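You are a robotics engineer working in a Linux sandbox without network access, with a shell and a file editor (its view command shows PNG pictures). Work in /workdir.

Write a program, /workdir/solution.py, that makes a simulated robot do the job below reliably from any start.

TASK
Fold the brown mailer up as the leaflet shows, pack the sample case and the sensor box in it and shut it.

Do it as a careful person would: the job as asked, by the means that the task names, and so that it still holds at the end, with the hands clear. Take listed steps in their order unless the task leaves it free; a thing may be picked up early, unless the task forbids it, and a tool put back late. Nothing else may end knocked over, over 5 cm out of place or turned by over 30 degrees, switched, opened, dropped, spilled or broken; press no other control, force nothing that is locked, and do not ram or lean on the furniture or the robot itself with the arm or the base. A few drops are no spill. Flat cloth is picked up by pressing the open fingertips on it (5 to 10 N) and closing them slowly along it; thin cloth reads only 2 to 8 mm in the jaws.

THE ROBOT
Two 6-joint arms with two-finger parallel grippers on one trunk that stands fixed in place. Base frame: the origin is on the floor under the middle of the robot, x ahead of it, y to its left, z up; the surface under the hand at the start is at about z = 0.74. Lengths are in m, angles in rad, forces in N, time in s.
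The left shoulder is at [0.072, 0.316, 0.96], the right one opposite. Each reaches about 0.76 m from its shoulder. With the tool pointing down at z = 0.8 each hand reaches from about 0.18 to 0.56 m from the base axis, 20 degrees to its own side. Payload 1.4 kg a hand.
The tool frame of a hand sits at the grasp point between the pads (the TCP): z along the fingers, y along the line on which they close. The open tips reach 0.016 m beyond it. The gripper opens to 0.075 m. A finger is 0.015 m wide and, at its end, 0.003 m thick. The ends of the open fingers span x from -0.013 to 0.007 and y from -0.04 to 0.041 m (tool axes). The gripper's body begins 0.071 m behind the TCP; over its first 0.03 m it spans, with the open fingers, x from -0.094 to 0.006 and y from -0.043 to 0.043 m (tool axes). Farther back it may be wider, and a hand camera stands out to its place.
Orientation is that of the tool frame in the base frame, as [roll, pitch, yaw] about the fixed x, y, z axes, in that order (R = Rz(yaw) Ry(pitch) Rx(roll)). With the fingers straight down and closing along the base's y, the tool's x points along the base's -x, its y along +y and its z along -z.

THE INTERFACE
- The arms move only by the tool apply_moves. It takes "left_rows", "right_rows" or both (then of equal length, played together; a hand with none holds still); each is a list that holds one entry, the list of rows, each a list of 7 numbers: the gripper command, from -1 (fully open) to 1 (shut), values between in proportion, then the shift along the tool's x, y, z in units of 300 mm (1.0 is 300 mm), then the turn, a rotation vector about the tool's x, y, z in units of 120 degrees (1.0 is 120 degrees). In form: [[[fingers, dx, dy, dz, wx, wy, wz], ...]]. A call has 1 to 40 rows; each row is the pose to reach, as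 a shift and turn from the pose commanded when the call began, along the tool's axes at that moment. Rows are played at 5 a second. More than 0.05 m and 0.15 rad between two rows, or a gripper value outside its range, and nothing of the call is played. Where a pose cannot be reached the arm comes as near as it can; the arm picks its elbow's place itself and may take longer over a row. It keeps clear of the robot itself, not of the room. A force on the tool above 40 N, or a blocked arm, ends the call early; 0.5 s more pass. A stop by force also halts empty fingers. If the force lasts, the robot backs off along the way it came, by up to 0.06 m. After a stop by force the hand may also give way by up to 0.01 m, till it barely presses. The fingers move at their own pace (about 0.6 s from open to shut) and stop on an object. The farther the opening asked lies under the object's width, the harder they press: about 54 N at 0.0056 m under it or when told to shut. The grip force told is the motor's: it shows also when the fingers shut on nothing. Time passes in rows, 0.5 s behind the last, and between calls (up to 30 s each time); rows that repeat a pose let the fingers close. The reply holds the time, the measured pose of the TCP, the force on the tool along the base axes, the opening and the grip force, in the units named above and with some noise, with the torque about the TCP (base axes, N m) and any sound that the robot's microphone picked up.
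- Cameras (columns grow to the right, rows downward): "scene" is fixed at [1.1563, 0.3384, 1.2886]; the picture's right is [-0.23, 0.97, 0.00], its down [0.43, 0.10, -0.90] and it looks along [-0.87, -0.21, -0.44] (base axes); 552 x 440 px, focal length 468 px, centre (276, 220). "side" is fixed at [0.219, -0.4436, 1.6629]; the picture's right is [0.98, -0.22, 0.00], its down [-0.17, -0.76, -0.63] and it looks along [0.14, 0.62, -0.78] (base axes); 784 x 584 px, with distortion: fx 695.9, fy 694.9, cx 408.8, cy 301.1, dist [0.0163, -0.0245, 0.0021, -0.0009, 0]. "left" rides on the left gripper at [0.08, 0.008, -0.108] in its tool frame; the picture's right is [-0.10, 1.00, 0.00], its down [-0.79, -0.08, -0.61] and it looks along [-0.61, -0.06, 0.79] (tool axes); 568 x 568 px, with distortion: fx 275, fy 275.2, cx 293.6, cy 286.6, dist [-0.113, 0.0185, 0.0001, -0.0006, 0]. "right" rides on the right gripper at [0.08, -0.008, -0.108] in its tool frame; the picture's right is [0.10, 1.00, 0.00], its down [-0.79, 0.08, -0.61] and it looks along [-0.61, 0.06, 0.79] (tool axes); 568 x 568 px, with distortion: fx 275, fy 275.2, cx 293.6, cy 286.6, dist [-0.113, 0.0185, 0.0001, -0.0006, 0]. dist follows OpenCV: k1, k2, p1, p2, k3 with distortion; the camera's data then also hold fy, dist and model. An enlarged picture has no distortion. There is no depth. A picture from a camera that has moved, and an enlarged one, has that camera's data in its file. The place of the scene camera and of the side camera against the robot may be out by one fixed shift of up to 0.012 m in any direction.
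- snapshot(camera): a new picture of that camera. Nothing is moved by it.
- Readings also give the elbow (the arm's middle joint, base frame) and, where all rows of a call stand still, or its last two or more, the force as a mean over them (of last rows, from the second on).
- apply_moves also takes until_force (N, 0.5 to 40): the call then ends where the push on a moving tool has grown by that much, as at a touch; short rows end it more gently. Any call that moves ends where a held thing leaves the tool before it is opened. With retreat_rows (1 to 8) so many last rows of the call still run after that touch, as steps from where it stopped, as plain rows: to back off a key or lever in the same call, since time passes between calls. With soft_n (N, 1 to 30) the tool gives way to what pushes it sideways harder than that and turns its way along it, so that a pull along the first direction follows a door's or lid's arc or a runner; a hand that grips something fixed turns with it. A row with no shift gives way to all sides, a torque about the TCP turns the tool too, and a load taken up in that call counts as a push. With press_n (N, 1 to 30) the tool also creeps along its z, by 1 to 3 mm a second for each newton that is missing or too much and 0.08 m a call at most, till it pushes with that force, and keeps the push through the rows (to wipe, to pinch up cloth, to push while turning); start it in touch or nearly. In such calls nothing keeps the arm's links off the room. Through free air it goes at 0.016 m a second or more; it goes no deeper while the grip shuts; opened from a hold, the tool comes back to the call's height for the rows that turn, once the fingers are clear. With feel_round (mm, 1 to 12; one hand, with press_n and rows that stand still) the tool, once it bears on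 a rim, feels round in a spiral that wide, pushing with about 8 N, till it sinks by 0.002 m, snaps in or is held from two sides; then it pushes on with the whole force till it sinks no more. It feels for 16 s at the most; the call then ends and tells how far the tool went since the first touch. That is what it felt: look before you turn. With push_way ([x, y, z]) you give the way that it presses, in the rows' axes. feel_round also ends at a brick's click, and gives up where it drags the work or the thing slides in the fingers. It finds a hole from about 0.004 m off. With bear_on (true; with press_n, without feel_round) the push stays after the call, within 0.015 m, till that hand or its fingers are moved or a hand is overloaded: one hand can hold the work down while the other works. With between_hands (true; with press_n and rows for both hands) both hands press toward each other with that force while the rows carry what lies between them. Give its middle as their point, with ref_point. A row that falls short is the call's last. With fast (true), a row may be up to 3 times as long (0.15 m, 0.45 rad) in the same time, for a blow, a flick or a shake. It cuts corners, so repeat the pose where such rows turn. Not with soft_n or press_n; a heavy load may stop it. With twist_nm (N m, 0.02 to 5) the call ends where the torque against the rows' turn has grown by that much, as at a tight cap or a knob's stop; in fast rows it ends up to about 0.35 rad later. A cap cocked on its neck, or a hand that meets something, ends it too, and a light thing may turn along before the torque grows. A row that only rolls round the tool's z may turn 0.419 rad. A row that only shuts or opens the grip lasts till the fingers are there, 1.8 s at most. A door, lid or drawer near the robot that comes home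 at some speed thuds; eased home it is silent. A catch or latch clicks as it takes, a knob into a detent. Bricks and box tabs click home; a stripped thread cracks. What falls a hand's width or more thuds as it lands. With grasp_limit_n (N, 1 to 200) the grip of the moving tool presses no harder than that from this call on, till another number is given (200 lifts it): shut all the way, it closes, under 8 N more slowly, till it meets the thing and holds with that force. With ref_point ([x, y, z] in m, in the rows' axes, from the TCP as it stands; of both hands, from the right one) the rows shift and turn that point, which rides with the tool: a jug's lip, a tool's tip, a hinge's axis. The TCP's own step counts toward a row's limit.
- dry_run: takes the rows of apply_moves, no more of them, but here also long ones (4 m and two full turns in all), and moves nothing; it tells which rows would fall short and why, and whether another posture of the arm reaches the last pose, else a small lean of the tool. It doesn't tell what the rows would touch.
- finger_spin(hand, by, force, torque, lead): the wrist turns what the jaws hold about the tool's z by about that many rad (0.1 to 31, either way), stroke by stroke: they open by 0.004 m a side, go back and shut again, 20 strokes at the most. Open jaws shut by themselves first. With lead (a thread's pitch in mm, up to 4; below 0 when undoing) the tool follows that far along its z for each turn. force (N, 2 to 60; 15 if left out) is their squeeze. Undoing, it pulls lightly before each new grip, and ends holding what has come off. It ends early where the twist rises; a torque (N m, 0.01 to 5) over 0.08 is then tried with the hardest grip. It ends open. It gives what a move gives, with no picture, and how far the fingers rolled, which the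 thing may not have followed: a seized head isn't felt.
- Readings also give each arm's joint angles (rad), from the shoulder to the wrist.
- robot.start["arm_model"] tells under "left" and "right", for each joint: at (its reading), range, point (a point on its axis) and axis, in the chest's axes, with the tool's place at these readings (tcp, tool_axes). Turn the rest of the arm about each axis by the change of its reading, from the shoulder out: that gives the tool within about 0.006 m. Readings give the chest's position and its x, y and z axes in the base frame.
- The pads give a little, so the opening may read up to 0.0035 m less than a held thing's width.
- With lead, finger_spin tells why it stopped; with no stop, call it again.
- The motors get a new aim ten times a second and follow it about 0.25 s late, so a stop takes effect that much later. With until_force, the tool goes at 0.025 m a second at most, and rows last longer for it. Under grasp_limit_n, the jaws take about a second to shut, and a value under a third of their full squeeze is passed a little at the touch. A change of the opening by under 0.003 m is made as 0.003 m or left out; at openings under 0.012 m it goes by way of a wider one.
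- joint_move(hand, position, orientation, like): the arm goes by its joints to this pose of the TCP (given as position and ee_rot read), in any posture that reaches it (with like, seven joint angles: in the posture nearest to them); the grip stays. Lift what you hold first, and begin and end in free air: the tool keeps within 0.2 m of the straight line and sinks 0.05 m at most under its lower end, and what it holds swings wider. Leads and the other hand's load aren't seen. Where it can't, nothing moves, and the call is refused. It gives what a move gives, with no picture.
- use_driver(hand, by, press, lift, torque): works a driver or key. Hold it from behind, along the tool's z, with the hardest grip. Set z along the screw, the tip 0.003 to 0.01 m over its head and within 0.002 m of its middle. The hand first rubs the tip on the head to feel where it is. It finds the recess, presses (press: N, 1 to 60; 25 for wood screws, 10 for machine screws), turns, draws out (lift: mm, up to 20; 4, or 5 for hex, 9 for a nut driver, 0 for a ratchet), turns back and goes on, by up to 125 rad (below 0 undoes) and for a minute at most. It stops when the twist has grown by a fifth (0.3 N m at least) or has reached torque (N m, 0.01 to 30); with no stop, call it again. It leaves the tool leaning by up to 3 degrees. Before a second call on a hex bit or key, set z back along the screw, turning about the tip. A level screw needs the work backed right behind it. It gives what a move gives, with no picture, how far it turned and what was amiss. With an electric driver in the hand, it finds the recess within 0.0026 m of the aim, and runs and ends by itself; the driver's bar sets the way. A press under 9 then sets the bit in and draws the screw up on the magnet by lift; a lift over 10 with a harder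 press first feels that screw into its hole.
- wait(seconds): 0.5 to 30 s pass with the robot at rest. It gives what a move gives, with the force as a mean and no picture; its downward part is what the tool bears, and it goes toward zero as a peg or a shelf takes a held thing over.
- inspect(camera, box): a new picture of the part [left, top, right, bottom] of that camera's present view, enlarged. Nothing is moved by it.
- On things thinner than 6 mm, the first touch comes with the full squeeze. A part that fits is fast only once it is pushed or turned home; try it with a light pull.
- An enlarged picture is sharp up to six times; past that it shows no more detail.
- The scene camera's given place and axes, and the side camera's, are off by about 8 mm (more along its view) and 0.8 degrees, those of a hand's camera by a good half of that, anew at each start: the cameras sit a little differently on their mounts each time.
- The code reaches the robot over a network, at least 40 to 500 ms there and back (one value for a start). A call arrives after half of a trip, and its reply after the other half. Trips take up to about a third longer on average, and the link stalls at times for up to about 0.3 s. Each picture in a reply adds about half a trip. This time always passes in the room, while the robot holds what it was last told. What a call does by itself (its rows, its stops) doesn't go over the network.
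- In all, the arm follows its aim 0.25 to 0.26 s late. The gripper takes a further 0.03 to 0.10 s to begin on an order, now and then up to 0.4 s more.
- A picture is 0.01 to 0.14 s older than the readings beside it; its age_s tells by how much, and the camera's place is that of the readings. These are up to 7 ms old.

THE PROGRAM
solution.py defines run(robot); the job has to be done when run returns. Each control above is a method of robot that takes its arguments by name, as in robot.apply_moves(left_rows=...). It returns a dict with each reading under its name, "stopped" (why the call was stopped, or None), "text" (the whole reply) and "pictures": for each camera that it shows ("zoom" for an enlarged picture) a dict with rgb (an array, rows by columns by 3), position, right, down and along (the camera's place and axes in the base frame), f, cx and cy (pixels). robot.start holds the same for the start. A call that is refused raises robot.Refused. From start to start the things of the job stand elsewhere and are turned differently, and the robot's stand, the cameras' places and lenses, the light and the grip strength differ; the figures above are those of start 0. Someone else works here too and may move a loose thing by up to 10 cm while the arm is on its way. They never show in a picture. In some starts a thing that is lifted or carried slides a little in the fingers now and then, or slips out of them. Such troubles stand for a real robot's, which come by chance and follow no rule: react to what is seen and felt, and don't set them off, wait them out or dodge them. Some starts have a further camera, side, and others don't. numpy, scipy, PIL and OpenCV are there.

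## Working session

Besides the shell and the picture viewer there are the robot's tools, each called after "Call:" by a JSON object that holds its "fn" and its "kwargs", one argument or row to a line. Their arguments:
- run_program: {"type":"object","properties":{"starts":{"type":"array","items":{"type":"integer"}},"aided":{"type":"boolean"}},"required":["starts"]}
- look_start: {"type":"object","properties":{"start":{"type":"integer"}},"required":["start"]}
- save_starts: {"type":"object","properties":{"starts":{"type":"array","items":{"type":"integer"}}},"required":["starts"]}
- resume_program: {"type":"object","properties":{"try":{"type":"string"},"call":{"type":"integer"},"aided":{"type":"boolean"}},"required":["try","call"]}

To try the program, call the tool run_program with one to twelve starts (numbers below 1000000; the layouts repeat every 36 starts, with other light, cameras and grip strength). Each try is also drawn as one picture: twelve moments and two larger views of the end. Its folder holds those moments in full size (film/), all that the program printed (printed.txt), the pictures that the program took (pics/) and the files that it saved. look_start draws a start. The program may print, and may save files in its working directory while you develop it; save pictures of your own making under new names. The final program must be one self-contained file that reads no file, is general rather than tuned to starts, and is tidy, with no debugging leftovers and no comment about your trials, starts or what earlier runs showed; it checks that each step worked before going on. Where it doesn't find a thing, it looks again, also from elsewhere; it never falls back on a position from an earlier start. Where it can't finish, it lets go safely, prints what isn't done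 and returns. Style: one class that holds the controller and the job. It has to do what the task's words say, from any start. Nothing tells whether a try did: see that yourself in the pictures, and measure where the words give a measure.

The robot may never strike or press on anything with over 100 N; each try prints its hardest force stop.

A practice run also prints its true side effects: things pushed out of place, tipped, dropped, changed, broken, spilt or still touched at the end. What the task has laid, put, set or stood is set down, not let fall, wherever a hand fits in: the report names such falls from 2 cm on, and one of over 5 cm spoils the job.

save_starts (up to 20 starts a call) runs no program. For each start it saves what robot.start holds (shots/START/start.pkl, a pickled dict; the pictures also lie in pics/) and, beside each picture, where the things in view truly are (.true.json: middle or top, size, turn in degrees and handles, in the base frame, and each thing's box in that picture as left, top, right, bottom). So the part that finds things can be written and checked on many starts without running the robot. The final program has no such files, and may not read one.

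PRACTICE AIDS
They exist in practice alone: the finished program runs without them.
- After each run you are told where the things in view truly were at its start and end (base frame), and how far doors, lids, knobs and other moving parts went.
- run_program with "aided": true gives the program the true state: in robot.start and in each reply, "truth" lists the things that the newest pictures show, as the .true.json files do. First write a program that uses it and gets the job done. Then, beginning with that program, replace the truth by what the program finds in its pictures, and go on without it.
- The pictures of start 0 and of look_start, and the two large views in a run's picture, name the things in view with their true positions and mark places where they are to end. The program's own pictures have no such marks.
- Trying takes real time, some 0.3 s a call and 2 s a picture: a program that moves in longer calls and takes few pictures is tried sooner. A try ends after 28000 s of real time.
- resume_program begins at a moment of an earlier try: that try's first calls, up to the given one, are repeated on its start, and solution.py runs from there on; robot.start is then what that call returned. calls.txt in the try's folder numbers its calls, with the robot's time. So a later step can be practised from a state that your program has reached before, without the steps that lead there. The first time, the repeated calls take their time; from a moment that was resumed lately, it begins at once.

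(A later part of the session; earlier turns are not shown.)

```bash
cd /workdir; cat src/c_ctl.py
```

```text
# ---------------------------------------------------------------- the robot at work

FLAWS = {RIGHT: slice(0, 34), LEFT: slice(34, 68)}
SCENE = slice(68, 68 + SCENE_SIZE)
TOWARD_ROBOT = -Y
NO_PUSH = np.zeros(3)
MOST_TORQUE, MOST_GIVE = 11.0, 138.0
NUDGED, SHOVED = np.array([4, 4, 1.5]), np.array([20, 20, 5])


class Packer:
    """Drives the two arms, tracks the mailer through the hand cameras and does the job."""

    def __init__(self, robot):
        self.robot, self.reply = robot, robot.start
        self.state = np.r_[FLAW_MEAN, FLAW_MEAN, np.zeros(SCENE_SIZE)]
        self.cov = np.diag(np.r_[FLAW_SPREAD, FLAW_SPREAD, np.full(SCENE_SIZE, 0.01)] ** 2)
        self.sent = {s: self.read_pose(s) for s in SIDES}
        self.mount = {s: np.linalg.inv(self.sent[s]) @ mounted(self.reply['pictures'][NAME[s]]) for s in SIDES}
        self.motors = {s: self.read_joints(s) for s in SIDES}
        self.gap = {s: self.read_gap(s) for s in SIDES}
        self.heading = {s: np.zeros(6) for s in SIDES}
        self.push = {s: NO_PUSH for s in SIDES}
        self.trim = {s: np.zeros(3) for s in SIDES}
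        self.adrift, self.locked, self.grey, self.heard, self.lid_down = set(), set(), {}, '', False
        self.load, self.caution = None, 4
        for item in ITEMS:
            self.forget(item)
        for s in SIDES:
            # Whatever its flaws, an arm reads true to a few mm in the middle of its range.
            q = inverse(s, pose(lean(-X), (420, -275 * s, 150)))
            self.learn(s, lambda flaws: actual(s, flaws, q, np.zeros(6), NO_PUSH)[:3, 3],
                       (419, -274 * s, 150), (2, 2, 1.5))

    # ------------------------------------------------------------ readings and what is believed

    def read_pose(self, s):
        roll, pitch, yaw = self.reply[NAME[s] + '_ee_rot']
        return pose(spin(yaw * Z) @ spin(pitch * Y) @ spin(roll * X),
                    1000 * np.array(self.reply[NAME[s] + '_position']) - TABLE * Z)

    def read_joints(self, s):
        return np.delete(self.reply[NAME[s] + '_joint angles'], 2)

    def read_gap(self, s):
        return np.clip(1000 * self.reply[NAME[s] + '_finger_gap'], 0, OPEN)

    def stance(self, s):
        """An arm's joint readings, the way that they last went, and the hand's push."""
        q = self.read_joints(s)
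        return q, np.tanh((inverse(s, self.sent[s]) - q) / 0.004), self.push[s]

    def tool(self, s):
        """Where the tool is."""
        return actual(s, self.state[FLAWS[s]], *self.stance(s))

    def aim(self, s):
        """Where the tool is meant to be."""
        return pose(p=-self.trim[s]) @ actual(s, self.state[FLAWS[s]], self.motors[s], self.heading[s], self.push[s])

    def joints(self, s):
        """The joint angles that the arm is truly meant to have."""
        return inverse(s, self.aim(s))

    def fingertip(self, s):
        """Where the point between the fingertips is, in the mailer's frame."""
        return carried(np.linalg.inv(self.box) @ self.tool(s), TIP)

    def lag(self, s):
        """How far the fingertips are from where they are meant to be, in the mailer's axes."""
        return self.fingertip(s) - carried(np.linalg.inv(self.box) @ self.aim(s), TIP)

    def camera(self, picture, flaws=None):
        """Where the camera was when it took a picture."""
        s = picture['hand']
        flaws = self.state[FLAWS[s]] if flaws is None else flaws
        return actual(s, flaws, *picture['stance']) @ stepped(self.mount[s], flaws[28:])

    @property
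    def scene(self):
        return self.state[SCENE]

    @property
    def box(self):
        return planar(*self.scene[:3])

    def value(self, name):
        return self.scene[SLOT[name]].copy()

    def believe(self, name, value, spread):
        """Start afresh on a hinge angle or a thing's place."""
        index = np.atleast_1d(np.arange(len(self.state))[SCENE][SLOT[name]])
        self.cov[index] = self.cov[:, index] = 0
        self.state[index], self.cov[index, index] = value, np.square(spread)

    def doubt(self, name, spread):
        index = np.arange(len(self.state))[SCENE][SLOT[name]]
        self.cov[index, index] += np.square(spread)

    def expect(self, angles, spread=7):
        for name, angle in angles.items():
            self.believe(name, angle, spread)

    def forget(self, item):
        self.believe(item, (-2000, 0, 0, -2000), 0.01)

    # ------------------------------------------------------------ moving

    def readings(self, s, T, heading=np.zeros(6), push=NO_PUSH):
        """The joint readings at which the tool truly has pose T."""
        asked = T
        for _ in range(2):
            q = inverse(s, asked)
            asked = forward(s, q)[0] @ np.linalg.inv(actual(s, self.state[FLAWS[s]], q, heading, push)) @ T
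        return inverse(s, asked)

    def bearable(self, s, T, push):
        """As much of a push as the motors may give at a tool pose, and the pose that they must aim at for it."""
        q = inverse(s, T)
        _, points, axes = forward(s, q)
        torque = torques(points, axes, T[:3, 3], push)
        give = np.linalg.norm(np.cross(axes, T[:3, 3] - points).T @ (torque / STIFFNESS))
        share = 1 / max(1, abs(torque).max() / MOST_TORQUE, give / MOST_GIVE)
        return share * push, forward(s, q + share * torque / STIFFNESS)[0]

    def spare(self, ways):
        """Least room that the hands have at their waypoints: to the joints' limits, the robot and each other.

        It is reckoned both for the arms as they truly stand and as the robot, which guards itself, reads them.
        """
        least = np.inf
        for posture, caution in ((inverse, 0), (self.readings, self.caution)):
            arms = {s: [] for s in SIDES}
            for s, way in ways.items():
                for T, gap in way:
                    q = posture(s, T)
                    arms[s].append(balls(s, q, gap))
                    least = min(least, 300 * leeway(q), from_body(s, arms[s][-1]) - caution)
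                    if least < 0:
                        return least
            least = min([least, *itertools.starmap(from_arm, itertools.product(*arms.values()))])
        return least

    def room(self, s, T, gap):
        """Least room between an arm at a tool pose and the rest of the robot, as it stands and as it reads."""
        rooms = []
        for q, other in ((inverse(s, T), self.joints(-s)), (self.readings(s, T), self.motors[-s])):
            arm = balls(s, q, gap)
            rooms += from_body(s, arm), from_arm(arm, balls(-s, other, self.gap[-s]))
        return min(rooms)

    def reachable(self, s, T, gap, slack=12):
        return self.spare({s: [(T, gap)]}) > slack and self.room(s, T, gap) > 14

    def choose(self, variants, ways, enough=24):
        """The first variant whose waypoints have room enough, else the roomiest, else None."""
        best, most = None, 6
        for variant in variants:
            spare = self.spare(ways(variant))
            if spare > most:
                best, most = variant, spare
            if most > enough:
                break
        self.note('choose',most) if most<15 and best is not None and self.tell else 0
        return best

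    def clearance(self, s, way, panels):
        """Least room between an arm at some waypoints and some panels."""
        poses, index = placed(self.scene), [BODIES.index(name) for name in panels]
        return min(from_things(balls(s, inverse(s, T), gap), poses)[index].min() for T, gap in way)

    def headroom(self, s, T, gap):
        """Least room between an arm at a tool pose and anything known."""
        arm = balls(s, inverse(s, T), gap)
        return min(self.room(s, T, gap), (arm[:, 2] - arm[:, 3]).min(), from_things(arm, placed(self.scene)).min())

    def move(self, ways, push=None, step=20, turn=5, hold=1, late=False, again=True, **options):
        """Lead the hands through their waypoints (tool pose, gap), `step` mm and `turn` degrees a row at most.

        The joints are soft, so each row is sent ahead of its pose by the joints' friction and by
        what makes the hand push with the force (N, in the mailer's axes) given for it. The push builds
        up at once, or else late on the way. A stop makes both hands go slack; if it came when they were
        there already, and not from a knock, they push again, more gently.
        """
        count, here = max(map(len, ways.values())), {s: self.aim(s) for s in ways}
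        paths = {s: [] for s in ways}
        for k in range(count):
            goals = {s: way[min(k, len(way) - 1)] for s, way in ways.items()}
            legs = {s: between(here[s], goals[s][0]) for s in ways}
            n = int(max(max(np.linalg.norm(d[:3]) / step, np.degrees(np.linalg.norm(d[3:])) / turn)
                        for d in legs.values())) + 1
            for s, (T, gap) in goals.items():
                paths[s] += [(stepped(here[s], legs[s] * j / n), gap) for j in range(1, n + 1)]
                here[s] = T
        rows = {s: [] for s in ways}
        for s, path in paths.items():
            before = self.push[s]
            after = self.box[:3, :3] @ push[s] if push and push.get(s) is not None else before
            after, _ = self.bearable(s, path[-1][0], after)
            for k, (T, gap) in enumerate(path + path[-1:] * hold):
                share = ((k + 1) / len(path)) ** 3 if late else (k + 1) / min(3, len(path) + hold)
                self.push[s] = before + (after - before) * min(1, share)
                T = forward(s, limited(inverse(s, pose(p=self.trim[s]) @ T)))[0]
                q = limited(self.readings(s, T, self.heading[s], self.push[s]))
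                self.heading[s] = np.clip(self.heading[s] + (q - self.motors[s]) / 0.004, -1, 1)
                self.motors[s] = q
                nominal, points, axes = forward(s, q)
                q = q + self.heading[s] * FRICTION + torques(points, axes, nominal[:3, 3], self.push[s]) / STIFFNESS
                rows[s].append((forward(s, limited(q, 0.008))[0], gap))
        try:
            self.play(rows, options)
        except RuntimeError as mishap:
            ends = {s: ways.get(s, [self.by(s)])[-1:] for s in SIDES}
            gentler = {s: 0.85 * self.push[s] @ self.box[:3, :3] for s in SIDES}
            harmless = 'blocked' in str(mishap) or any(np.linalg.norm(self.push[s]) > 20 for s in ways)
            there = all(np.linalg.norm(self.lag(s)) < 18 for s in SIDES) and not self.adrift
            self.note('STOPPED',harmless,there,*[self.lag(s) for s in SIDES])
            self.motors, self.push = {s: self.read_joints(s) for s in SIDES}, dict.fromkeys(SIDES, NO_PUSH)
            if not (again and harmless and there):
                raise
            self.move(ends, gentler, hold=4, again=False)

    def slack(self, s):
        """Whether a hand that was sent far beyond what it presses on has stopped pressing."""
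        return (np.linalg.norm(self.push[s]) > 17 and np.linalg.norm(self.reply[NAME[s] + '_force']) < 10
                and np.linalg.norm(between(self.sent[s], self.read_pose(s))[:3]) > 60)

    def play(self, rows, options):
        """Send poses as rows, split as the robot asks.

        A call ends where the fingers come off something, or where the hand that only holds the work down is
        overloaded. That makes both hands go slack; they then go on, the overloaded one more gently.
        """
        rows, still = {s: list(way) for s, way in rows.items()}, set(SIDES) - set(rows)
        while rows[min(rows)]:
            here, batch, done = dict(self.sent), {s: [] for s in rows}, []
            for k in range(len(rows[min(rows)])):
                legs = {s: between(here[s], way[k][0]) for s, way in rows.items()}
                n = int(max(max(np.linalg.norm(d[:3]) / 48, np.linalg.norm(d[3:]) / 0.145) for d in legs.values())) + 1
                if len(done) + n > 40:
                    break
                done += [k] * (n - 1) + [k + 1]
                for s, way in rows.items():
                    for j in range(1, n + 1):
                        d = between(self.sent[s], stepped(here[s], legs[s] * j / n))
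                        batch[s].append(np.r_[1 - 2 * way[k][1] / OPEN, d[:3] / 300, d[3:] / np.radians(120)].tolist())
                    here[s] = way[k][0]
            self.reply = self.robot.apply_moves(**{NAME[s] + '_rows': [batch[s]] for s in rows}, **options)
            text, stopped = self.reply['text'], self.reply['stopped']
            self.heard += ''.join(re.findall('heard:.*', text))
            self.caution = min(self.caution + 4 * ('would meet the robot' in text), 16)
            row = re.search(r'stopped in row (\d+)', text)
            played = max(1, done[min(int(row[1]), len(done)) - 1]) if stopped and row else done[-1]
            for s, way in rows.items():
                self.sent[s], self.gap[s] = here[s], way[played - 1][1]
                del way[:min(played, len(way) - 1) if stopped else played]
                if f'{NAME[s]} hand out of reach' in text:
                    self.adrift.add(s)
            options = {}
            if not stopped and any(map(self.slack, SIDES)):
                stopped, self.adrift = 'it gave way', set(SIDES)
            if stopped:
                wanted, self.sent = self.sent, {s: self.read_pose(s) for s in SIDES}
                overloaded = [s for s in still if f'({NAME[s]} hand)' in stopped and np.linalg.norm(self.push[s]) > 16]
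                if not overloaded and 'left the tool' not in text:
                    raise RuntimeError('a hand met something: ' + stopped)
                for s in overloaded:
                    self.note('EASED',NAME[s])
                    self.push[s], rows[s] = 0.8 * self.push[s], []
                    wanted[s] = stepped(self.sent[s], 0.8 * between(self.sent[s], wanted[s]))
                rows = {s: rows.get(s) or [(wanted[s], self.gap[s])] * len(rows[-s]) for s in SIDES}

    def go(self, s, *way, push=None, **options):
        self.move({s: way}, {s: push}, **options)

    def at(self, point, R, gap, tip=TIP):
        """The waypoint that has the tool's point `tip` at a point of the mailer's frame, with the tool's axes R."""
        return self.box @ pose(R, np.asarray(point, float) - R @ tip), gap

    def pinching(self, panel, angles, point, way, camera, gap=0, back=0):
        """The waypoint with the fingertips either side of a point of a panel, the fingers along `way` in its plane."""
        T = folded(panel, angles)
        R = T[:3, :3] @ frame((*way, 0), (*camera, 0))
        return self.at(carried(T, (*point, CARD / 2)) - back * R[:, 2], R, gap)

    def shifted(self, waypoint, shift, back=0):
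        """A waypoint shifted in the mailer's axes, and drawn back along the fingers."""
        return pose(p=self.box[:3, :3] @ shift) @ waypoint[0] @ pose(p=-back * Z), waypoint[1]

    def by(self, s, shift=(0, 0, 0), gap=None, back=0):
        return self.shifted((self.aim(s), self.gap[s] if gap is None else gap), shift, back)

    def settle(self, s, axes=(1, 1, 1), most=8):
        """Make up for what friction has left of the way to the present waypoint."""
        for _ in range(3):
            lag, waypoint = self.lag(s) * axes, self.by(s)
            if np.linalg.norm(lag) > 1.3:
                self.trim[s] = np.clip(self.trim[s] - self.box[:3, :3] @ lag, -most, most)
                self.go(s, waypoint, hold=2)

    def press(self, s, push, hold=3):
        self.go(s, self.by(s), push=push, hold=hold)

    def grip(self, s, gap, hold=3, push=None, **options):
        self.go(s, self.by(s, gap=gap), push=push, hold=hold, **options)

    def route(self, s, goal, gap):
        """Waypoints along the roomiest short way to a pose, and the room that it lacks."""
        def room(T, early):
            return min(self.headroom(s, T, width) for width in {gap, self.gap[s] if early else gap})

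        def lack(T, early):
            return min(18, *[least + np.linalg.norm(T[:3, 3] - p) / 6 for p, least in ends]) - room(T, early)

        def moved(T, up, off=0):
            T = pose(p=up * Z + off * unit(T[:3, 3] - carried(self.box, (0, 100, 40)))) @ T
            return T if leeway(limited(inverse(s, T))) > 0 else rest

        start, rest, tried = self.aim(s), self.rest(s)[0], []
        ends = [(T[:3, 3], room(T, T is start) - 2) for T in (start, goal)]
        detours = [[moved(start, *shift), moved(goal, *shift)] for shift in ((60, 0), (10, 45), (130, 0))]
        for vias in ([], [moved(start, 50)], [moved(goal, 50)], *detours,
                     [rest], [moved(start, 70), rest, moved(goal, 70)]):
            stops = [limited(inverse(s, T), 0.03) for T in (start, *vias, goal)]
            path = [(forward(s, q)[0], gap) for a, b in zip(stops[:-1], stops[1:])
                    for q in np.linspace(a, b, int(abs((b - a) * [15, 15, 15, 11, 11, 9]).max()) + 2)[1:]]
            tried.append((path, max(0, *[lack(T, k < 4) for k, (T, _) in enumerate(path)])))
            if not tried[-1][1]:
                break
        self.note('VIA',NAME[s],[round(t[1]) for t in tried]) if len(tried)>5 else 0
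        return min(tried, key=lambda entry: entry[1])

    def travel(self, s, waypoint, *then, step=45, **options):
        """Go through free air to a waypoint, and straight on through any further ones."""
        self.trim[s] = np.zeros(3)
        self.go(s, *self.route(s, *waypoint)[0][:-1], waypoint, *then, push=NO_PUSH, step=step, turn=8, **options)
        if s in self.adrift or np.linalg.norm(self.lag(s)) > 18:
            self.aim_anew(s)

    def aim_anew(self, s):
        """After a pose that it could not reach, tell the robot outright where the hand belongs."""
        R, p = self.sent[s][:3, :3], self.sent[s][:3, 3]
        angles = np.arctan2(R[2, 1], R[2, 2]), -np.arcsin(R[2, 0]), np.arctan2(R[1, 0], R[0, 0])
        try:
            self.reply = self.robot.joint_move(hand=NAME[s], position=((p + TABLE * Z) / 1000).tolist(),
                                               orientation=list(map(float, angles)))
            self.adrift.discard(s)
        except self.robot.Refused:
            self.sent[s] = self.read_pose(s)

    def approach(self, goals):
        """Take both hands through free air to their waypoints, one after the other."""
        def room(s):
            return self.room(s, *goals[s])

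        first = max(SIDES, key=room)
        if room(first) < 20:
            self.retire(-first)
        for s in (first, -first):
            self.travel(s, goals[s])

    def viewpoint(self, s, eye, target, roll=0, gap=OPEN):
        """The waypoint at which the hand's camera is at `eye` and has `target` in the free part of its picture."""
        sight = np.subtract(target, eye)
        R = frame(sight, about(Z, roll) @ ((SHOULDER[s] - eye) * [1, 1, 0])) @ about(Y, 12)
        return pose(R, eye - R @ self.mount[s][:3, 3]), gap

    def rest(self, s, gap=OPEN):
        return self.viewpoint(s, np.array([290, -330 * s, 330]), (390, -190 * s, 0), gap=gap)

    def retire(self, s):
        self.travel(s, self.rest(s, self.gap[s]))

    # ------------------------------------------------------------ looking

    def shoot(self, s):
        """A picture from a hand's camera, with the arms masked out."""
        picture = dict(self.robot.snapshot(camera=NAME[s])['pictures'][NAME[s]], hand=s, stance=self.stance(s))
        if s not in self.grey:
            light = picture['rgb'][::3, ::3].reshape(-1, 3) + 40.0
            self.grey[s] = np.median(np.log(light[:, :2] / light[:, 1:]), 0).astype('f4')
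        arms = [balls(t, inverse(t, self.tool(t)), self.read_gap(t)) for t in SIDES]
        develop(picture, self.camera(picture), np.vstack([*arms, BEAM_BALLS]), self.grey[s])
        colours(picture, self.camera(picture))
        return picture

    def views(self, pictures):
        return [(picture, self.camera(picture)) for picture in pictures]

    def sensitivity(self, s, measure):
        """How a measure, given as a function of one arm's flaws, changes with the whole state."""
        flaws, slope = self.state[FLAWS[s]], np.zeros((len(measure(self.state[FLAWS[s]])), len(self.state)))
        slope[:, FLAWS[s]] = np.transpose([(measure(flaws + d) - measure(flaws - d)) / (2 * d.sum())
                                           for d in np.diag(FLAW_SPREAD / 10)])
        return slope

    def learn(self, s, measure, seen, noise):
        """Take up a measure of one arm's flaws, unless it is too far from what was expected."""
        slope, surprise = self.sensitivity(s, measure), seen - measure(self.state[FLAWS[s]])
        spread = slope @ self.cov @ slope.T + np.diag(np.square(noise))
        if surprise @ np.linalg.solve(spread, surprise) > 25:
            return False
        gain = self.cov @ np.linalg.solve(spread, slope).T
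        self.state += gain @ surprise
        self.cov -= gain @ spread @ gain.T
        return True

    def uncertainty(self, picture):
        """How a picture's camera and the scene depend on the state, and their covariance."""
        camera = self.camera(picture)
        slope = self.sensitivity(picture['hand'], lambda flaws: between(camera, self.camera(picture, flaws)))
        slope = np.vstack([slope, np.eye(len(self.state))[SCENE]])
        wobble = np.r_[[0.8] * 3, [0.004] * 3, np.zeros(SCENE_SIZE)] * (1 + np.linalg.norm(picture['stance'][2]) / 8)
        return slope, slope @ self.cov @ slope.T + np.diag(wobble ** 2)

    def guessed(self, angles, scene=None):
        scene = (self.scene if scene is None else scene).copy()
        scene[[SLOT[name] for name in angles]] = list(angles.values())
        return scene

    @property
    def loose_folds(self):
        return [guesses for guesses in FOLDS if not self.locked & set(guesses[0])]

    def outlined(self, views, place):
        """Starting from a place, move and fold the mailer till its silhouette fits; gives the fit and the scene."""
        def merit(scene):
            return likeness(views, scene) - abs(scene - self.scene)[3:].sum() / 10

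        scene = np.r_[place, self.scene[3:]]
        for size in (8, 6, 4, 2):
            for guesses in self.loose_folds:
                scene = max(scene, *[self.guessed(guess, scene) for guess in guesses], key=merit)
            for step in np.eye(SCENE_SIZE)[:3] * [[size], [size], [size / 2]]:
                scene = max((scene + k * step for k in range(-3, 4)), key=merit)
        return merit(scene), scene

    def refold(self, pictures, places):
        """Find the mailer near one of some places by its silhouette, then each loose fold by its edges as well."""
        def fitted(guess):
            scene = self.guessed(guess)
            scores, changes, *_ = zip(*[fit(picture, camera, scene, doubt) for picture, camera, doubt in best])
            index = [0, 1, 2, *[SLOT[name] for name in guess]]
            scene[index] += np.mean(changes, 0)[6:][index]
            return sum(scores) + likeness(views, scene), scene

        views = self.views(pictures)
        self.state[SCENE] = max((self.outlined(views, place) for place in places), key=by_score)[1]
        self.expect({name: self.value(name) for name in HINGES if name not in self.locked}, 6)
        self.believe('mailer', self.value('mailer'), SHOVED / 2)
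        self.believe('tilt', self.value('tilt'), 2)
        best = [(picture, self.camera(picture), self.uncertainty(picture)[1])
                for picture in self.clearest(pictures, self.box)[:3]]
        for guesses in self.loose_folds:
            least = likeness(views, self.scene) - 15
            rivals = [guess for guess in guesses if likeness(views, self.guessed(guess)) > least]
            kept, scene = fitted({name: self.value(name) for name in guesses[0]})
            self.state[SCENE] = max([(kept + 3, scene), *map(fitted, rivals)], key=by_score)[1]
        if self.value('tilt') < 8:
            self.believe('tilt', 0, 0.01)

    def look(self, s, *guesses, picture=None):
        """Fit the scene to a new picture, starting from each guess at some angles, and take up what it tells.

        Gives for each body the share of its edges found, or None where too little of it was in view.
        """
        def fitted(guess, moved):
            scene, wider = self.guessed(guess), doubt.copy()
            wider[6:9, 6:9] += moved * np.diag(np.square(SHOVED))
            score, *result = fit(picture, camera, scene, wider)
            return score - moved * (4 + 0.1 * abs(score)), guess, moved, scene, wider, *result

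        picture = picture or self.shoot(s)
        loose = [name for name in HINGES if (25 if name[0] in ('ridge', 'inner') else 10) < self.value(name) < 82]
        for name in loose:
            self.doubt(name, 4)
        camera, (slope, doubt) = self.camera(picture), self.uncertainty(picture)
        best = max(itertools.starmap(fitted, itertools.product(guesses or [{}], (False, True))), key=by_score)
        for name in loose:
            part = np.array([name in lineage(body) for body in BODIES])
            if best[-2][part].sum() > 8 and best[-2][part] @ best[-1][part] < 0.45 * best[-2][part].sum():
                score, guess, moved, scene, *_ = best
                others = [fitted({**guess, name: scene[SLOT[name]] + turn}, moved) for turn in (-28, -14, 14, 28)]
                best = max([best, *[other for other in others if other[0] > score + 4
                                    and other[-2][part] @ other[-1][part] > 0.6 * max(other[-2][part].sum(), 8)]],
                           key=by_score)
        _, _, moved, scene, doubt, change, left, shown, quality = best
        found = shown @ quality / max(shown.sum(), 1)
        if found > 0.44:
            self.doubt('mailer', moved * SHOVED)
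            gain = self.cov @ np.linalg.solve(doubt, slope).T
            self.state[SCENE] = scene
            self.state += gain @ change
            self.cov -= gain @ (doubt - left) @ gain.T
            self.cov = (self.cov + self.cov.T) / 2
        seen = {name: share if amount > 6 and found > 0.44 else None
                for name, amount, share in zip(BODIES, shown, quality)}
        seen['mailer'] = shown[:len(PANELS)] @ quality[:len(PANELS)] / max(shown[:len(PANELS)].sum(), 25)
        return seen

    def find_fingertips(self, s, pictures):
        """Learn how the camera sits on the hand, if each open fingertip shows at the same spot in two pictures."""
        def expected(flaws):
            return pixels(pictures[0], stepped(self.mount[s], flaws[28:]), tips).ravel()

        tips, found = np.array([[6, finger * (self.read_gap(s) / 2 + 1.2), 15.7] for finger in SIDES]), []
        for uv in expected(self.state[FLAWS[s]]).reshape(2, 2):
            sights = [seen for picture in pictures if (seen := apex(picture, uv)) is not None]
            found += [(a + b) / 2 for a, b in itertools.combinations(sights, 2) if np.linalg.norm(a - b) < 1.2][:1]
        return len(found) == 2 and self.learn(s, expected, np.ravel(found), [0.5] * 4)
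```

```bash
cd /workdir; cat src/d_job.py src/g_shut.py
```

```text
    # ------------------------------------------------------------ finding things

    def attempt(self, what, act, tries=4):
        """Do a step, and after a mishap let go, find the mailer again and repeat it."""
        for tried in range(tries):
            try:
                if tried:
                    self.let_go()
                    self.find_mailer()
                return act()
            except RuntimeError as mishap:
                self.mishap(mishap)
                if tried == tries - 1:
                    raise
                print(f'Trying again to {what}: {mishap}.')

    def let_go(self):
        """Set down what is carried, open the fingers a little, draw both hands back and take them out of the way."""
        if self.load:
            self.lift(95)
            self.park()
        for s in SIDES:
            if self.headroom(s, *self.by(s)) < 60:
                self.grip(s, max(self.gap[s], min(self.read_gap(s) + 14, OPEN)), push=NO_PUSH, grasp_limit_n=200)
                self.go(s, self.by(s, (0, 0, 15), back=50))
        for s in sorted(SIDES, key=lambda t: self.route(t, *self.rest(t, self.gap[t]))[1]):
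            self.retire(s)

    def overview(self, sides=SIDES, aside=0):
        """Pictures of the whole table."""
        pictures = []
        for s in sides:
            for eye, target, roll in (((330, -400, 380), (470, -500, 0), -40), ((270, -300, 380), (380, -350, 0), 40),
                                      ((330, -200, 380), (470, 100, 0), 40), ((330, -200, 380), (470, -50, 0), -40)):
                eye, target = np.multiply(eye, (1, s, 1)), np.multiply(target, (1, s, 1))
                self.travel(s, self.viewpoint(s, eye - aside * (X / 2 + Z), target, s * roll))
                pictures.append(self.shoot(s))
            self.retire(s)
        return pictures

    def search(self, thing, pictures, middle, spread):
        table = cv2.morphologyEx(self.table, cv2.MORPH_CLOSE, np.ones((19, 19), 'u1')) if thing in ITEMS else None
        return hunt(self.views(pictures), marks(thing, self.scene), middle, spread, table)

    def sight(self, s, *guesses, picture=None):
        """Look, and insist that the mailer is seen."""
        seen = self.look(s, *guesses, picture=picture)
        if seen['mailer'] < 0.47:
            raise RuntimeError('the mailer is not where it was')
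        return seen

    def find_mailer(self):
        """Look the table over, and find where the mailer has got to and how it is folded."""
        for aside, spread in ((0, (160, 160, 60)), (60, (250, 450, 180))):
            pictures, state, cov = self.overview(aside=aside), self.state.copy(), self.cov.copy()
            place, _ = self.search('mailer', pictures, self.value('mailer'), spread)
            self.refold(pictures, [self.value('mailer'), place])
            pictures = self.clearest(pictures, self.box)[:3]
            if np.mean([self.look(picture['hand'], picture=picture)['mailer'] for picture in pictures]) > 0.55:
                return
            self.state, self.cov = state, cov
        raise RuntimeError('cannot find the mailer')

    def clearest(self, pictures, box):
        """Pictures in the order of how much they show of the blank at a pose."""
        outline = carried(box, OUTLINE)
        return sorted(pictures, key=lambda picture: -shade(self.views([picture]), 'card', outline)[1].sum())

    def survey(self):
        """Find the flat blank, the items, and the free part of the table."""
        self.let_go()
        pictures = [picture for s in SIDES for picture in self.find_blank(s)]
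        self.table = table_map(self.views(pictures), self.box)
        x, y, _ = TABLE_CELLS.transpose(2, 0, 1)
        self.depth = min(x[(self.table < 8) & (abs(y) < 150) & (x > 600)], default=900) + 4
        self.note('depth',self.depth)
        for item in ITEMS:
            self.find_item(item, pictures)

    def find_blank(self, s):
        """Find the flat blank with a hand whose flaws are not known yet, and learn them roughly."""
        for aside in (0, 40, 80):
            pictures, state, cov = self.overview([s], aside), self.state.copy(), self.cov.copy()
            place, _ = self.search('blank', pictures, (420, 50, 0), (260, 400, 180))
            self.believe('mailer', place, (30, 30, 5))
            shares = [self.look(s, picture=picture)['mailer'] for picture in self.clearest(pictures, self.box)]
            if min(shares[:2]) > 0.6:
                self.attempt('measure the hands against the blank', lambda: self.calibrate(s))
                return pictures
            self.state, self.cov = state, cov
        raise RuntimeError('cannot find the mailer')

    def calibrate(self, s):
        """Look at the flat blank in varied postures, to learn where the hand and its camera truly are."""
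        rng, middle, offers = np.random.default_rng(), carried(self.box, (0, 60, 0)), []
        for _ in range(3000):
            R = lean(np.r_[polar(rng.uniform(0, 360)), 0], rng.uniform(-35, 5), -s * rng.uniform(-10, 40))
            sight = R @ unit(TIP - self.mount[s][:3, 3] + 15 * X)
            T = pose(R, middle - sight * rng.uniform(230, 330) - R @ self.mount[s][:3, 3])
            if self.spare({s: [(T, OPEN)]}) > 24 and self.headroom(s, T, OPEN) > 30:
                offers.append((T, inverse(s, T)))
            if len(offers) == 50:
                break
        visited, pictures = [self.joints(s)], []
        while len(pictures) < min(8, len(offers)):
            T, q = max(offers, key=lambda offer: np.linalg.norm(offer[1] - visited, axis=1).min())
            self.travel(s, (T, OPEN))
            visited.append(q)
            pictures.append(self.shoot(s))
            self.sight(s, picture=pictures[-1])
            if len(pictures) >= 3 and self.find_fingertips(s, pictures):
                self.note('calibrated',len(pictures))
                return self.retire(s)
        raise RuntimeError('the fingertips did not show')

    def find_item(self, item, pictures=()):
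        for aside in (None, 0, 40, 80)[not pictures:]:
            pictures = pictures if aside is None else self.overview(aside=aside)
            place, score = self.search(item, pictures, (480, 50, 0), (350, 680, 180))
            self.note(item,place,score)
            if score > 0.55:
                return self.believe(item, (*place, 0), (6, 6, 6, 0.01))
        raise RuntimeError('cannot find the ' + item)

    # ------------------------------------------------------------ handling the items

    def grasps(self, item):
        """Ways to take an item across its width, as hand and tool pose in the item's frame, the upright first."""
        ways = grid(SIDES, SIDES, (0, 12, -12, 24, -24, 36, -36), (0, 6, -6), (0, 15, -15, 30, -30))
        for s, flip, along, across, offset in sorted(ways, key=lambda w: abs(w[2:]) @ (1, 3, 0.7)):
            R = lean(flip * X, along, across)
            low = (ITEMS[item][1] / 2 + 10) * abs(R[2, 1]) + 6 * abs(R[2, 0])
            yield int(s), pose(R, np.array([offset, 0, max(5, 2 + low)]) - R @ TIP)

    def grasp(self, item, upright=False):
        """The best grasp within reach for an item where it lies, or None."""
        place = planar(*self.value(item))
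        for s, hold in self.grasps(item):
            if upright and hold[2, 2] > -0.999:
                return None
            if all(self.reachable(s, pose(p=z * Z) @ place @ hold, OPEN, 18) for z in (0, 45)):
                return s, hold
        return None

    def still_there(self, s, item):
        """Look at an item from close by; if it has been moved, find it again."""
        before = self.value(item)
        self.doubt(item, (5, 5, 4, 0))
        if (self.look(s)[item] or 0) > 0.6:
            return np.linalg.norm(self.value(item) - before) < 12
        place, score = self.search(item, [self.shoot(s)], before[:3], (130, 130, 180))
        self.note(item,'near',place,score)
        self.believe(item, (*place, 0), (6, 6, 6, 0.01)) if score > 0.55 else self.find_item(item)
        return False

    def rake(self, item):
        """Draw an item that lies too far off nearer, with the shut fingertips pressed on its top."""
        def room(pull):
            corners = footprint(item, pose(p=pull) @ planar(*place))
            return min(20, from_things(np.c_[corners, np.zeros((6, 2))], placed(self.scene))[:len(PANELS)].min())

        def raking(tilt, roll):
            R = lean(about(Z, roll) @ home, *tilt * home[:2])
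            return [(pose(R, top + shift - R @ TIP), 0) for shift in (40 * Z, 0, pull)]

        place = self.value(item)
        top = np.r_[place[:2], ITEMS[item][2] + 4]
        s = min(SIDES, key=lambda t: np.linalg.norm(SHOULDER[t] - top))
        home = unit((SHOULDER[s] - top) * (1, 1, 0))
        pull = max((100 * about(Z, turn) @ home for turn in (0, 20, -20, 40, -40)), key=room)
        ways = itertools.starmap(raking, itertools.product((25, 35, 45, 55, 65), (90, -90)))
        way = self.choose(ways, lambda way: {s: way})
        if way is None:
            raise RuntimeError(f'the {item} is out of reach')
        self.travel(s, way[0])
        if self.still_there(s, item):
            shift = pose(p=(self.value(item) - place)[:3] * (1, 1, 0))
            self.bear_down(s, (shift @ way[1][0], 0), 4)
            self.go(s, (shift @ way[2][0], 0), step=7)
            self.rep(s,'raked')
            self.ease_off(s)
            self.believe(item, self.value(item) + np.r_[pull, 0], (10, 10, 10, 0.01))
            self.still_there(s, item)

    def pick(self, item, upright=False):
        """Grasp an item; the load is then the hand, the item and the tool's pose in the item's frame."""
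        for _ in range(6):
            way = self.grasp(item, upright) or self.grasp(item)
            if way is None:
                self.rake(item)
                continue
            s, hold = way
            if self.headroom(-s, *self.by(-s)) < 60:
                self.retire(-s)
            self.travel(s, (pose(p=45 * Z) @ planar(*self.value(item)) @ hold, OPEN))
            if self.still_there(s, item) and self.reachable(s, planar(*self.value(item)) @ hold, OPEN, 9):
                T = planar(*self.value(item)) @ hold
                self.go(s, (pose(p=28 * Z) @ T, OPEN), (T, OPEN), step=7, hold=2)
                self.grip(s, 0, hold=6, grasp_limit_n=12)
                self.rep(s,'grasp')
                if self.holds(s, item):
                    self.load = s, item, hold
                    return self.forget(item)
                self.grip(s, OPEN, grasp_limit_n=200)
                self.go(s, self.by(s, (0, 0, 45)))
        raise RuntimeError('cannot grasp the ' + item)

    def holds(self, s, item):
        return abs(self.read_gap(s) - ITEMS[item][1]) < 6

    def carry(self, *way, **options):
        s, item, _ = self.load
        self.go(s, *[(T, 0) for T in way], **options)
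        if not self.holds(s, item):
            self.unload(OPEN)
            self.go(s, self.by(s, (0, 0, 60)))
            self.retire(s)
            self.find_item(item)
            raise RuntimeError(f'the {item} slipped out')

    def lift(self, height):
        """Bring the load straight up or down to a height above the table."""
        s, _, hold = self.load
        self.carry(pose(p=(height - (self.aim(s) @ np.linalg.inv(hold))[2, 3]) * Z) @ self.aim(s), step=10)

    def unload(self, gap):
        self.grip(self.load[0], gap, hold=4, push=NO_PUSH, grasp_limit_n=200)
        self.load = None

    def slide_plan(self, goal):
        """Poses of the blank on its way to a goal; a long turn is made where the table has most room."""
        now = self.value('mailer')
        turn = wrapped(goal[2] - now[2])
        start, end = (carried(planar(*place), PIVOT)[:2] for place in (now, goal))
        stops = [np.r_[start, now[2]], np.r_[end, now[2] + turn]]
        if abs(turn) > 35:
            middle = min(end[0], self.depth - 295), end[1]
            first = min(np.linalg.norm(middle - start) / 5, abs(turn) - 30) * np.sign(turn)
            stops[1:1] = np.r_[middle, now[2] + first], np.r_[middle, now[2] + turn - 25 * np.sign(turn)]
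        path = [stops[0], *[p for a, b in zip(stops[:-1], stops[1:])
                            for p in np.linspace(a, b, int(abs((b - a) / (25, 25, 7)).max()) + 2)[1:]]]
        return [planar(*place) @ pose(p=-PIVOT) for place in path]

    def spare_place(self, item):
        """A function that tells how far a place for an item is from the mailer's way and from the table's edge."""
        outline = np.vstack([OUTLINE, grid((-200, 200), (-95, 95), [0])])
        swept = np.vstack([carried(T, outline)[:, :2] for T in self.slide_plan((self.flat_x, 0, -90))]
                          + [grid(range(260, 500, 20), (-265, 265))])

        def spare(place):
            corners = footprint(item, planar(*place))
            return np.linalg.norm(swept[:, None] - corners, axis=2).min(), sample(self.table, table_cell(corners)).min()

        return spare

    def swing(self, s, start, end):
        """Tool poses from one to another, turning the way that the wrist allows, without a dip."""
        way = [forward(s, q)[0] for q in np.linspace(inverse(s, start), inverse(s, end), 7)]
        return [pose(T[:3, :3], p) for T, p in zip(way, np.linspace(start[:3, 3], end[:3, 3], 7))]

    def park(self):
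        """Set the lifted load down out of the mailer's way, where it can be taken with an upright hand."""
        s, item, hold = self.load
        here = self.aim(s)
        up = pose(p=(here @ np.linalg.inv(hold))[2, 3] * Z)
        places = grid(range(240, 600, 20), -s * np.arange(240, 560, 15), range(0, 360, 30))
        room = np.array([*map(self.spare_place(item), places)])
        far = np.linalg.norm(places[:, :2] - SHOULDER[s][:2], axis=1)
        merit = np.minimum(np.minimum(room[:, 0], 3 * room[:, 1] - 30), 65) - np.maximum(far - 420, 0) / 2
        turned = abs(wrapped(places[:, 2] - flat(here @ np.linalg.inv(hold))[2]))
        merit -= np.linalg.norm(places[:, :2] - here[:2, 3], axis=1) / 40 + turned / 30
        for place in places[np.argsort(-merit)]:
            T = planar(*place) @ hold
            if self.reachable(s, T, 50) and all(self.reachable(s, P, 50) for P in self.swing(s, here, up @ T)[2::2]):
                break
        self.note('park',place)
        self.carry(*self.swing(s, here, up @ T))
        self.carry(pose(p=-Z) @ T, step=5)
        self.unload(OPEN)
        self.believe(item, (*place, 0), (6, 6, 6, 0.01))
        self.go(s, self.by(s, (0, 0, 60)))
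        if (self.look(s)[item] or 0) < 0.5:
            self.find_item(item)
        self.retire(s)

    def clear_away(self):
        for least, item in itertools.product((35, 15), ITEMS):
            if self.spare_place(item)(self.value(item))[0] < least or not self.grasp(item, upright=True):
                self.pick(item)
                self.lift(30)
                self.park()

    @property
    def flat_x(self):
        """How far from the robot the flat blank is worked on: its lid must stay short of what stands behind."""
        return max(np.clip(self.depth - 332, 325, 390), self.depth - 440)

    @property
    def standoff(self):
        """How much farther off the mailer must lie because the right hand reads nearer to the robot than it is."""
        T = pose(lean(-Y, -25, -15), (280, -80, 35))
        true, read = (from_body(RIGHT, balls(RIGHT, posture(RIGHT, T), OPEN)) for posture in (inverse, self.readings))
        return np.clip(true - read + self.caution - 12, 0, 30)

    @property
    def wall_x(self):
        """How far from the robot the front wall is raised."""
        return max(390 + self.standoff, self.flat_x)

    @property
    def tray_x(self):
        """How far from the robot the side walls are rolled: the floor must lie wholly on the table."""
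        return max(365 + self.standoff, self.depth - 464)

    @property
    def lid_x(self):
        """How far from the robot the lid is shut."""
        return 410 + self.standoff



    # ------------------------------------------------------------ the lid

    def crease_flap(self):
        """Pinch the flap and bend it forward."""
        def pinch(angle, gap=0, back=0):
            angles = {**TRAY, 'lid': self.value('lid'), 'flap': angle}
            return self.pinching('flap', angles, (45, 299), (-0.5, -0.87), (1, 0), gap, back)

        for item in ITEMS:
            self.forget(item)
        start = self.value('flap')
        self.retire(LEFT)
        self.face(RIGHT, pinch(start, 56, 50))
        self.take(RIGHT, pinch(start, 56), pinch(start))
        self.go(RIGHT, *[self.shifted(pinch(start + (84 - start) * k), 25 * k * Y) for k in np.arange(1, 9) / 8],
                push=-4 * Z, step=8)
        self.peek(RIGHT,'top')
        bent = self.lag(RIGHT)[2] < 15
        self.state[SCENE][:3] = flat(self.box @ pose(p=15 * Y))
        self.doubt('mailer', NUDGED * 2)
        self.release(RIGHT, pinch(46), 40, 50)
        self.expect({'flap': 44 * bent}, 5)
        self.doubt('lid', 4)
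        self.sight(RIGHT, {}, {'flap': 20}, {'flap': 0})
        if self.value('flap') < 30:
            raise RuntimeError('the flap does not stay bent')

    def by_wing(self, s, angle, lid, gap=0, back=0):
        """The waypoint for a hand that pinches a wing from its tip, its camera toward the lid's hinge."""
        way = np.array([-s, -1]) * polar(37 + max(0, lid - 31))
        angles = {**TRAY, 'lid': lid, ('wing', s): angle}
        return self.pinching(('wing', s), angles, (144 * s, 215.4), way, (0, -1), gap, back)

    def fold_wings(self):
        """Pinch both wings, fold them forward and lower the lid till they are between the side walls."""
        def now(gap=0, back=0):
            return {s: self.by_wing(s, self.value(('wing', s)), self.value('lid'), gap, back) for s in SIDES}

        self.approach(now(50, 45))
        self.doubt('mailer', NUDGED / 2)
        for s in SIDES:
            self.sight(s)
        self.move({s: [waypoint] for s, waypoint in now(50).items()}, step=12, hold=0)
        self.move({s: [waypoint] for s, waypoint in now().items()}, hold=4)
        for s in SIDES:
            self.rep(s,'pinch')
            self.check_pinch(s)
        stops = {s: np.linspace((self.value(('wing', s)), self.value('lid')), (94, 0), 10)[1:] for s in SIDES}
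        self.haul({s: [self.by_wing(s, *stop) for stop in stops[s]] for s in SIDES}, self.toward(self.lid_x, 9), step=8)
        self.peek(RIGHT,'folded')
        self.move({s: [self.by_wing(s, 94, lid) for lid in range(7, 36, 7)] for s in SIDES},
                  dict.fromkeys(SIDES, -2 * Z), step=6)
        self.peek(RIGHT,'lowered')
        self.go(RIGHT, self.by_wing(RIGHT, 91, 35, 14), hold=4, push=NO_PUSH)
        self.go(RIGHT, self.by_wing(RIGHT, 89, 32, 14, 36))
        self.expect({'lid': 31, **dict.fromkeys(WINGS, 90)}, 4)
        self.doubt('flap', 4)

    def on_flap(self, lid, flap, radius, tilt, off=0, x=-10, gap=0):
        """The waypoint with the right hand's nearer fingertip on the outside of the flap."""
        T, R = folded('flap', {**TRAY, 'lid': lid, 'flap': flap}), lean(X, 32, -tilt)
        return self.at(carried(T, (x, 261.3 + radius, -off)), R, gap, TIP + 4 * X - np.sign(R[1, 1]) * gap / 2 * Y)

    def on_lid(self, lid, radius, tilt, x, gap):
        """The waypoint with the right hand's farther fingertip on the outside of the lid."""
        T, R = folded('lid', {**TRAY, 'lid': lid}), lean(X, 32, -tilt)
        return self.at(carried(T, (x, 131.4 + radius, 0)), R, gap, TIP + 4 * X + np.sign(R[1, 1]) * (gap / 2 + 2) * Y)

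    def sight_lid(self):
        """Look along the lid from its right end, where the fingers hide too much of the flap to tell its angle."""
        flap = self.value('flap')
        self.sight(RIGHT)
        self.believe('flap', flap, 2)

    def lower_lid(self):
        """The right hand takes the lid over from the left and bends it down so far that it keeps the wings in."""
        def finger(lid, off=0):
            return self.on_flap(lid, flap + 5, 15, 10, off)

        flap = self.value('flap')
        self.go(RIGHT, self.by(RIGHT, (50, 0, 70), 0))
        self.travel(RIGHT, self.shifted(finger(self.value('lid'), 35), 75 * X))
        self.sight_lid()
        lid = self.value('lid')
        self.go(RIGHT, finger(lid, 25), finger(lid, 10), hold=0)
        self.go(RIGHT, finger(lid + 1), step=4, push=-4 * Z, hold=2)
        self.peek(RIGHT,'on')
        self.go(LEFT, self.by_wing(LEFT, 92, lid, 16), hold=4, push=NO_PUSH)
        self.go(LEFT, self.by_wing(LEFT, 90, lid - 3, 16, 36), hold=0)
        self.go(LEFT, self.by(LEFT, (-70, 0, 15)))
        self.go(RIGHT, *map(finger, np.linspace(lid, 62, 6)[1:]), step=6, push=-2 * Z)
        self.peek(RIGHT,'down')
        self.go(RIGHT, self.by(RIGHT, 50 * Z), self.by(RIGHT, (75, 0, 60)), push=NO_PUSH)
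        self.expect({'lid': 38, 'flap': np.clip(flap, 46, 75)}, 4)
        self.doubt('mailer', NUDGED)
        self.sight_lid()

    def back_up(self):
        """Stand the left hand's fingers on the table against the back wall, so that the box cannot slide away."""
        R = lean(TOWARD_ROBOT, -40)
        self.travel(LEFT, self.at((-180, 0, 120), R, 0))
        self.go(LEFT, self.at((-145, 95, 45), R, 0), self.at((-48, 92, 15), R, 0), step=14, hold=0)
        self.go(LEFT, self.at((-48, 82, 6), R, 0), self.at((-48, 73, 5), R, 0), step=4)
        self.settle(LEFT, (0, 1, 0))
        self.press(LEFT, -14 * Z)
        self.rep(LEFT,'backed')
        self.doubt('mailer', NUDGED)

    def tuck(self):
        """Straddle the flap's crease; one finger bends the flap in behind the front wall, the other lowers the lid."""
        def finger(lid, flap, radius=42, off=0):
            tilt = np.degrees(np.arcsin((radius * polar(flap)[1] + 3) / 54)) + lid - 90
            return self.on_flap(lid, flap, radius, max(8, tilt), off, -58, 52)

        self.back_up()
        self.sight_lid()
        lid, flap = self.value('lid'), self.value('flap')
        self.travel(RIGHT, finger(lid, flap, off=25))
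        self.go(RIGHT, finger(lid, flap, off=3), step=8)
        self.go(RIGHT, finger(lid + 4, 70), finger(lid + 6, 95), push=(0, 2.5, -1), step=4, hold=0)
        self.go(RIGHT, finger(lid + 10, 118), finger(52, 124), push=(0, 3.5, -2), step=4, hold=2)
        self.settle(RIGHT, (0, 1, 1))
        self.peek(RIGHT,'bent')
        if np.linalg.norm(self.lag(RIGHT)[1:]) > 12:
            raise RuntimeError('the flap does not bend in')
        self.go(RIGHT, finger(60, 124), finger(67, 121), finger(73, 118, 38), push=(0, 2.5, -5), step=4, hold=2)
        self.settle(RIGHT, (0, 1, 1))
        self.peek(RIGHT,'in')
        self.go(RIGHT, self.on_lid(74, 78, 10, -58, 64), self.on_lid(78, 80, 0, -58, OPEN), push=-4 * Z, step=5)
        self.go(RIGHT, self.on_lid(90, 80, 0, -58, OPEN), push=-12 * Z, step=4, hold=3)
        self.peek(RIGHT,'pressed')
        self.lid_down = self.lag(RIGHT)[2] < 1
        self.ease_off(RIGHT)
        self.ease_off(LEFT, 5)
        self.go(LEFT, self.by(LEFT, (-20, 20, 10)), self.by(LEFT, (-90, 30, 60)))
        self.expect({'lid': 90, 'flap': 90}, 3)

    def press_lid(self):
        """Press home a lid whose flap is in."""
        lid = self.value('lid')
        self.travel(RIGHT, self.shifted(self.on_lid(lid, 105, 0, 0, 0), 30 * Z))
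        self.go(RIGHT, *[self.on_lid(angle, 105, 0, 0, 0) for angle in (lid, 90)],
                push=-16 * Z, late=True, step=5, hold=4)
        self.peek(RIGHT,'pressed')
        self.lid_down = self.lag(RIGHT)[2] < 2
        self.ease_off(RIGHT)
        self.expect({'lid': 90, 'flap': 90}, 3)

    def shut(self):
        """Fold the wings and the flap, tuck them in, and see that the lid stays down."""
        if self.value('lid') < 65 or self.value('flap') < 80:
            self.place_tray(self.tray_x + 15 if min(map(self.value, WINGS)) < 75 else self.lid_x - 5)
            if self.value('flap') < 30:
                self.crease_flap()
            if min(map(self.value, WINGS)) < 75:
                self.fold_wings()
                self.lower_lid()
            self.tuck()
        else:
            self.press_lid()
        for s in SIDES:
            self.retire(s)
        self.doubt('mailer', NUDGED)
        for s in SIDES:
            self.sight(s, {}, {'lid': 80, 'flap': 92}, {'lid': 70, 'flap': 35}, {'lid': 50, 'flap': 55})
        if not self.lid_down or self.value('lid') < 86 or self.value('flap') < 80:
            raise RuntimeError('the lid is not shut')

    # ------------------------------------------------------------ the job

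    def work(self):
        steps = [('find the things', self.survey, 1), ('clear the things out of the way', self.clear_away, 4),
                 ('crease the blank', self.crease_blank, 6), ('fold the mailer up', self.fold_tray, 4),
                 ('pack the things', self.pack, 5), ('shut the lid', self.shut, 4)]
        try:
            while steps:
                self.attempt(*steps[0])
                del steps[0]
            print('The mailer is folded, packed and shut.')
        except (RuntimeError, self.robot.Refused) as mishap:
            print(f'Stopped: {mishap}. Still to do:', ', '.join(what for what, *_ in steps) + '.')
            with contextlib.suppress(RuntimeError, self.robot.Refused):
                self.let_go()
```

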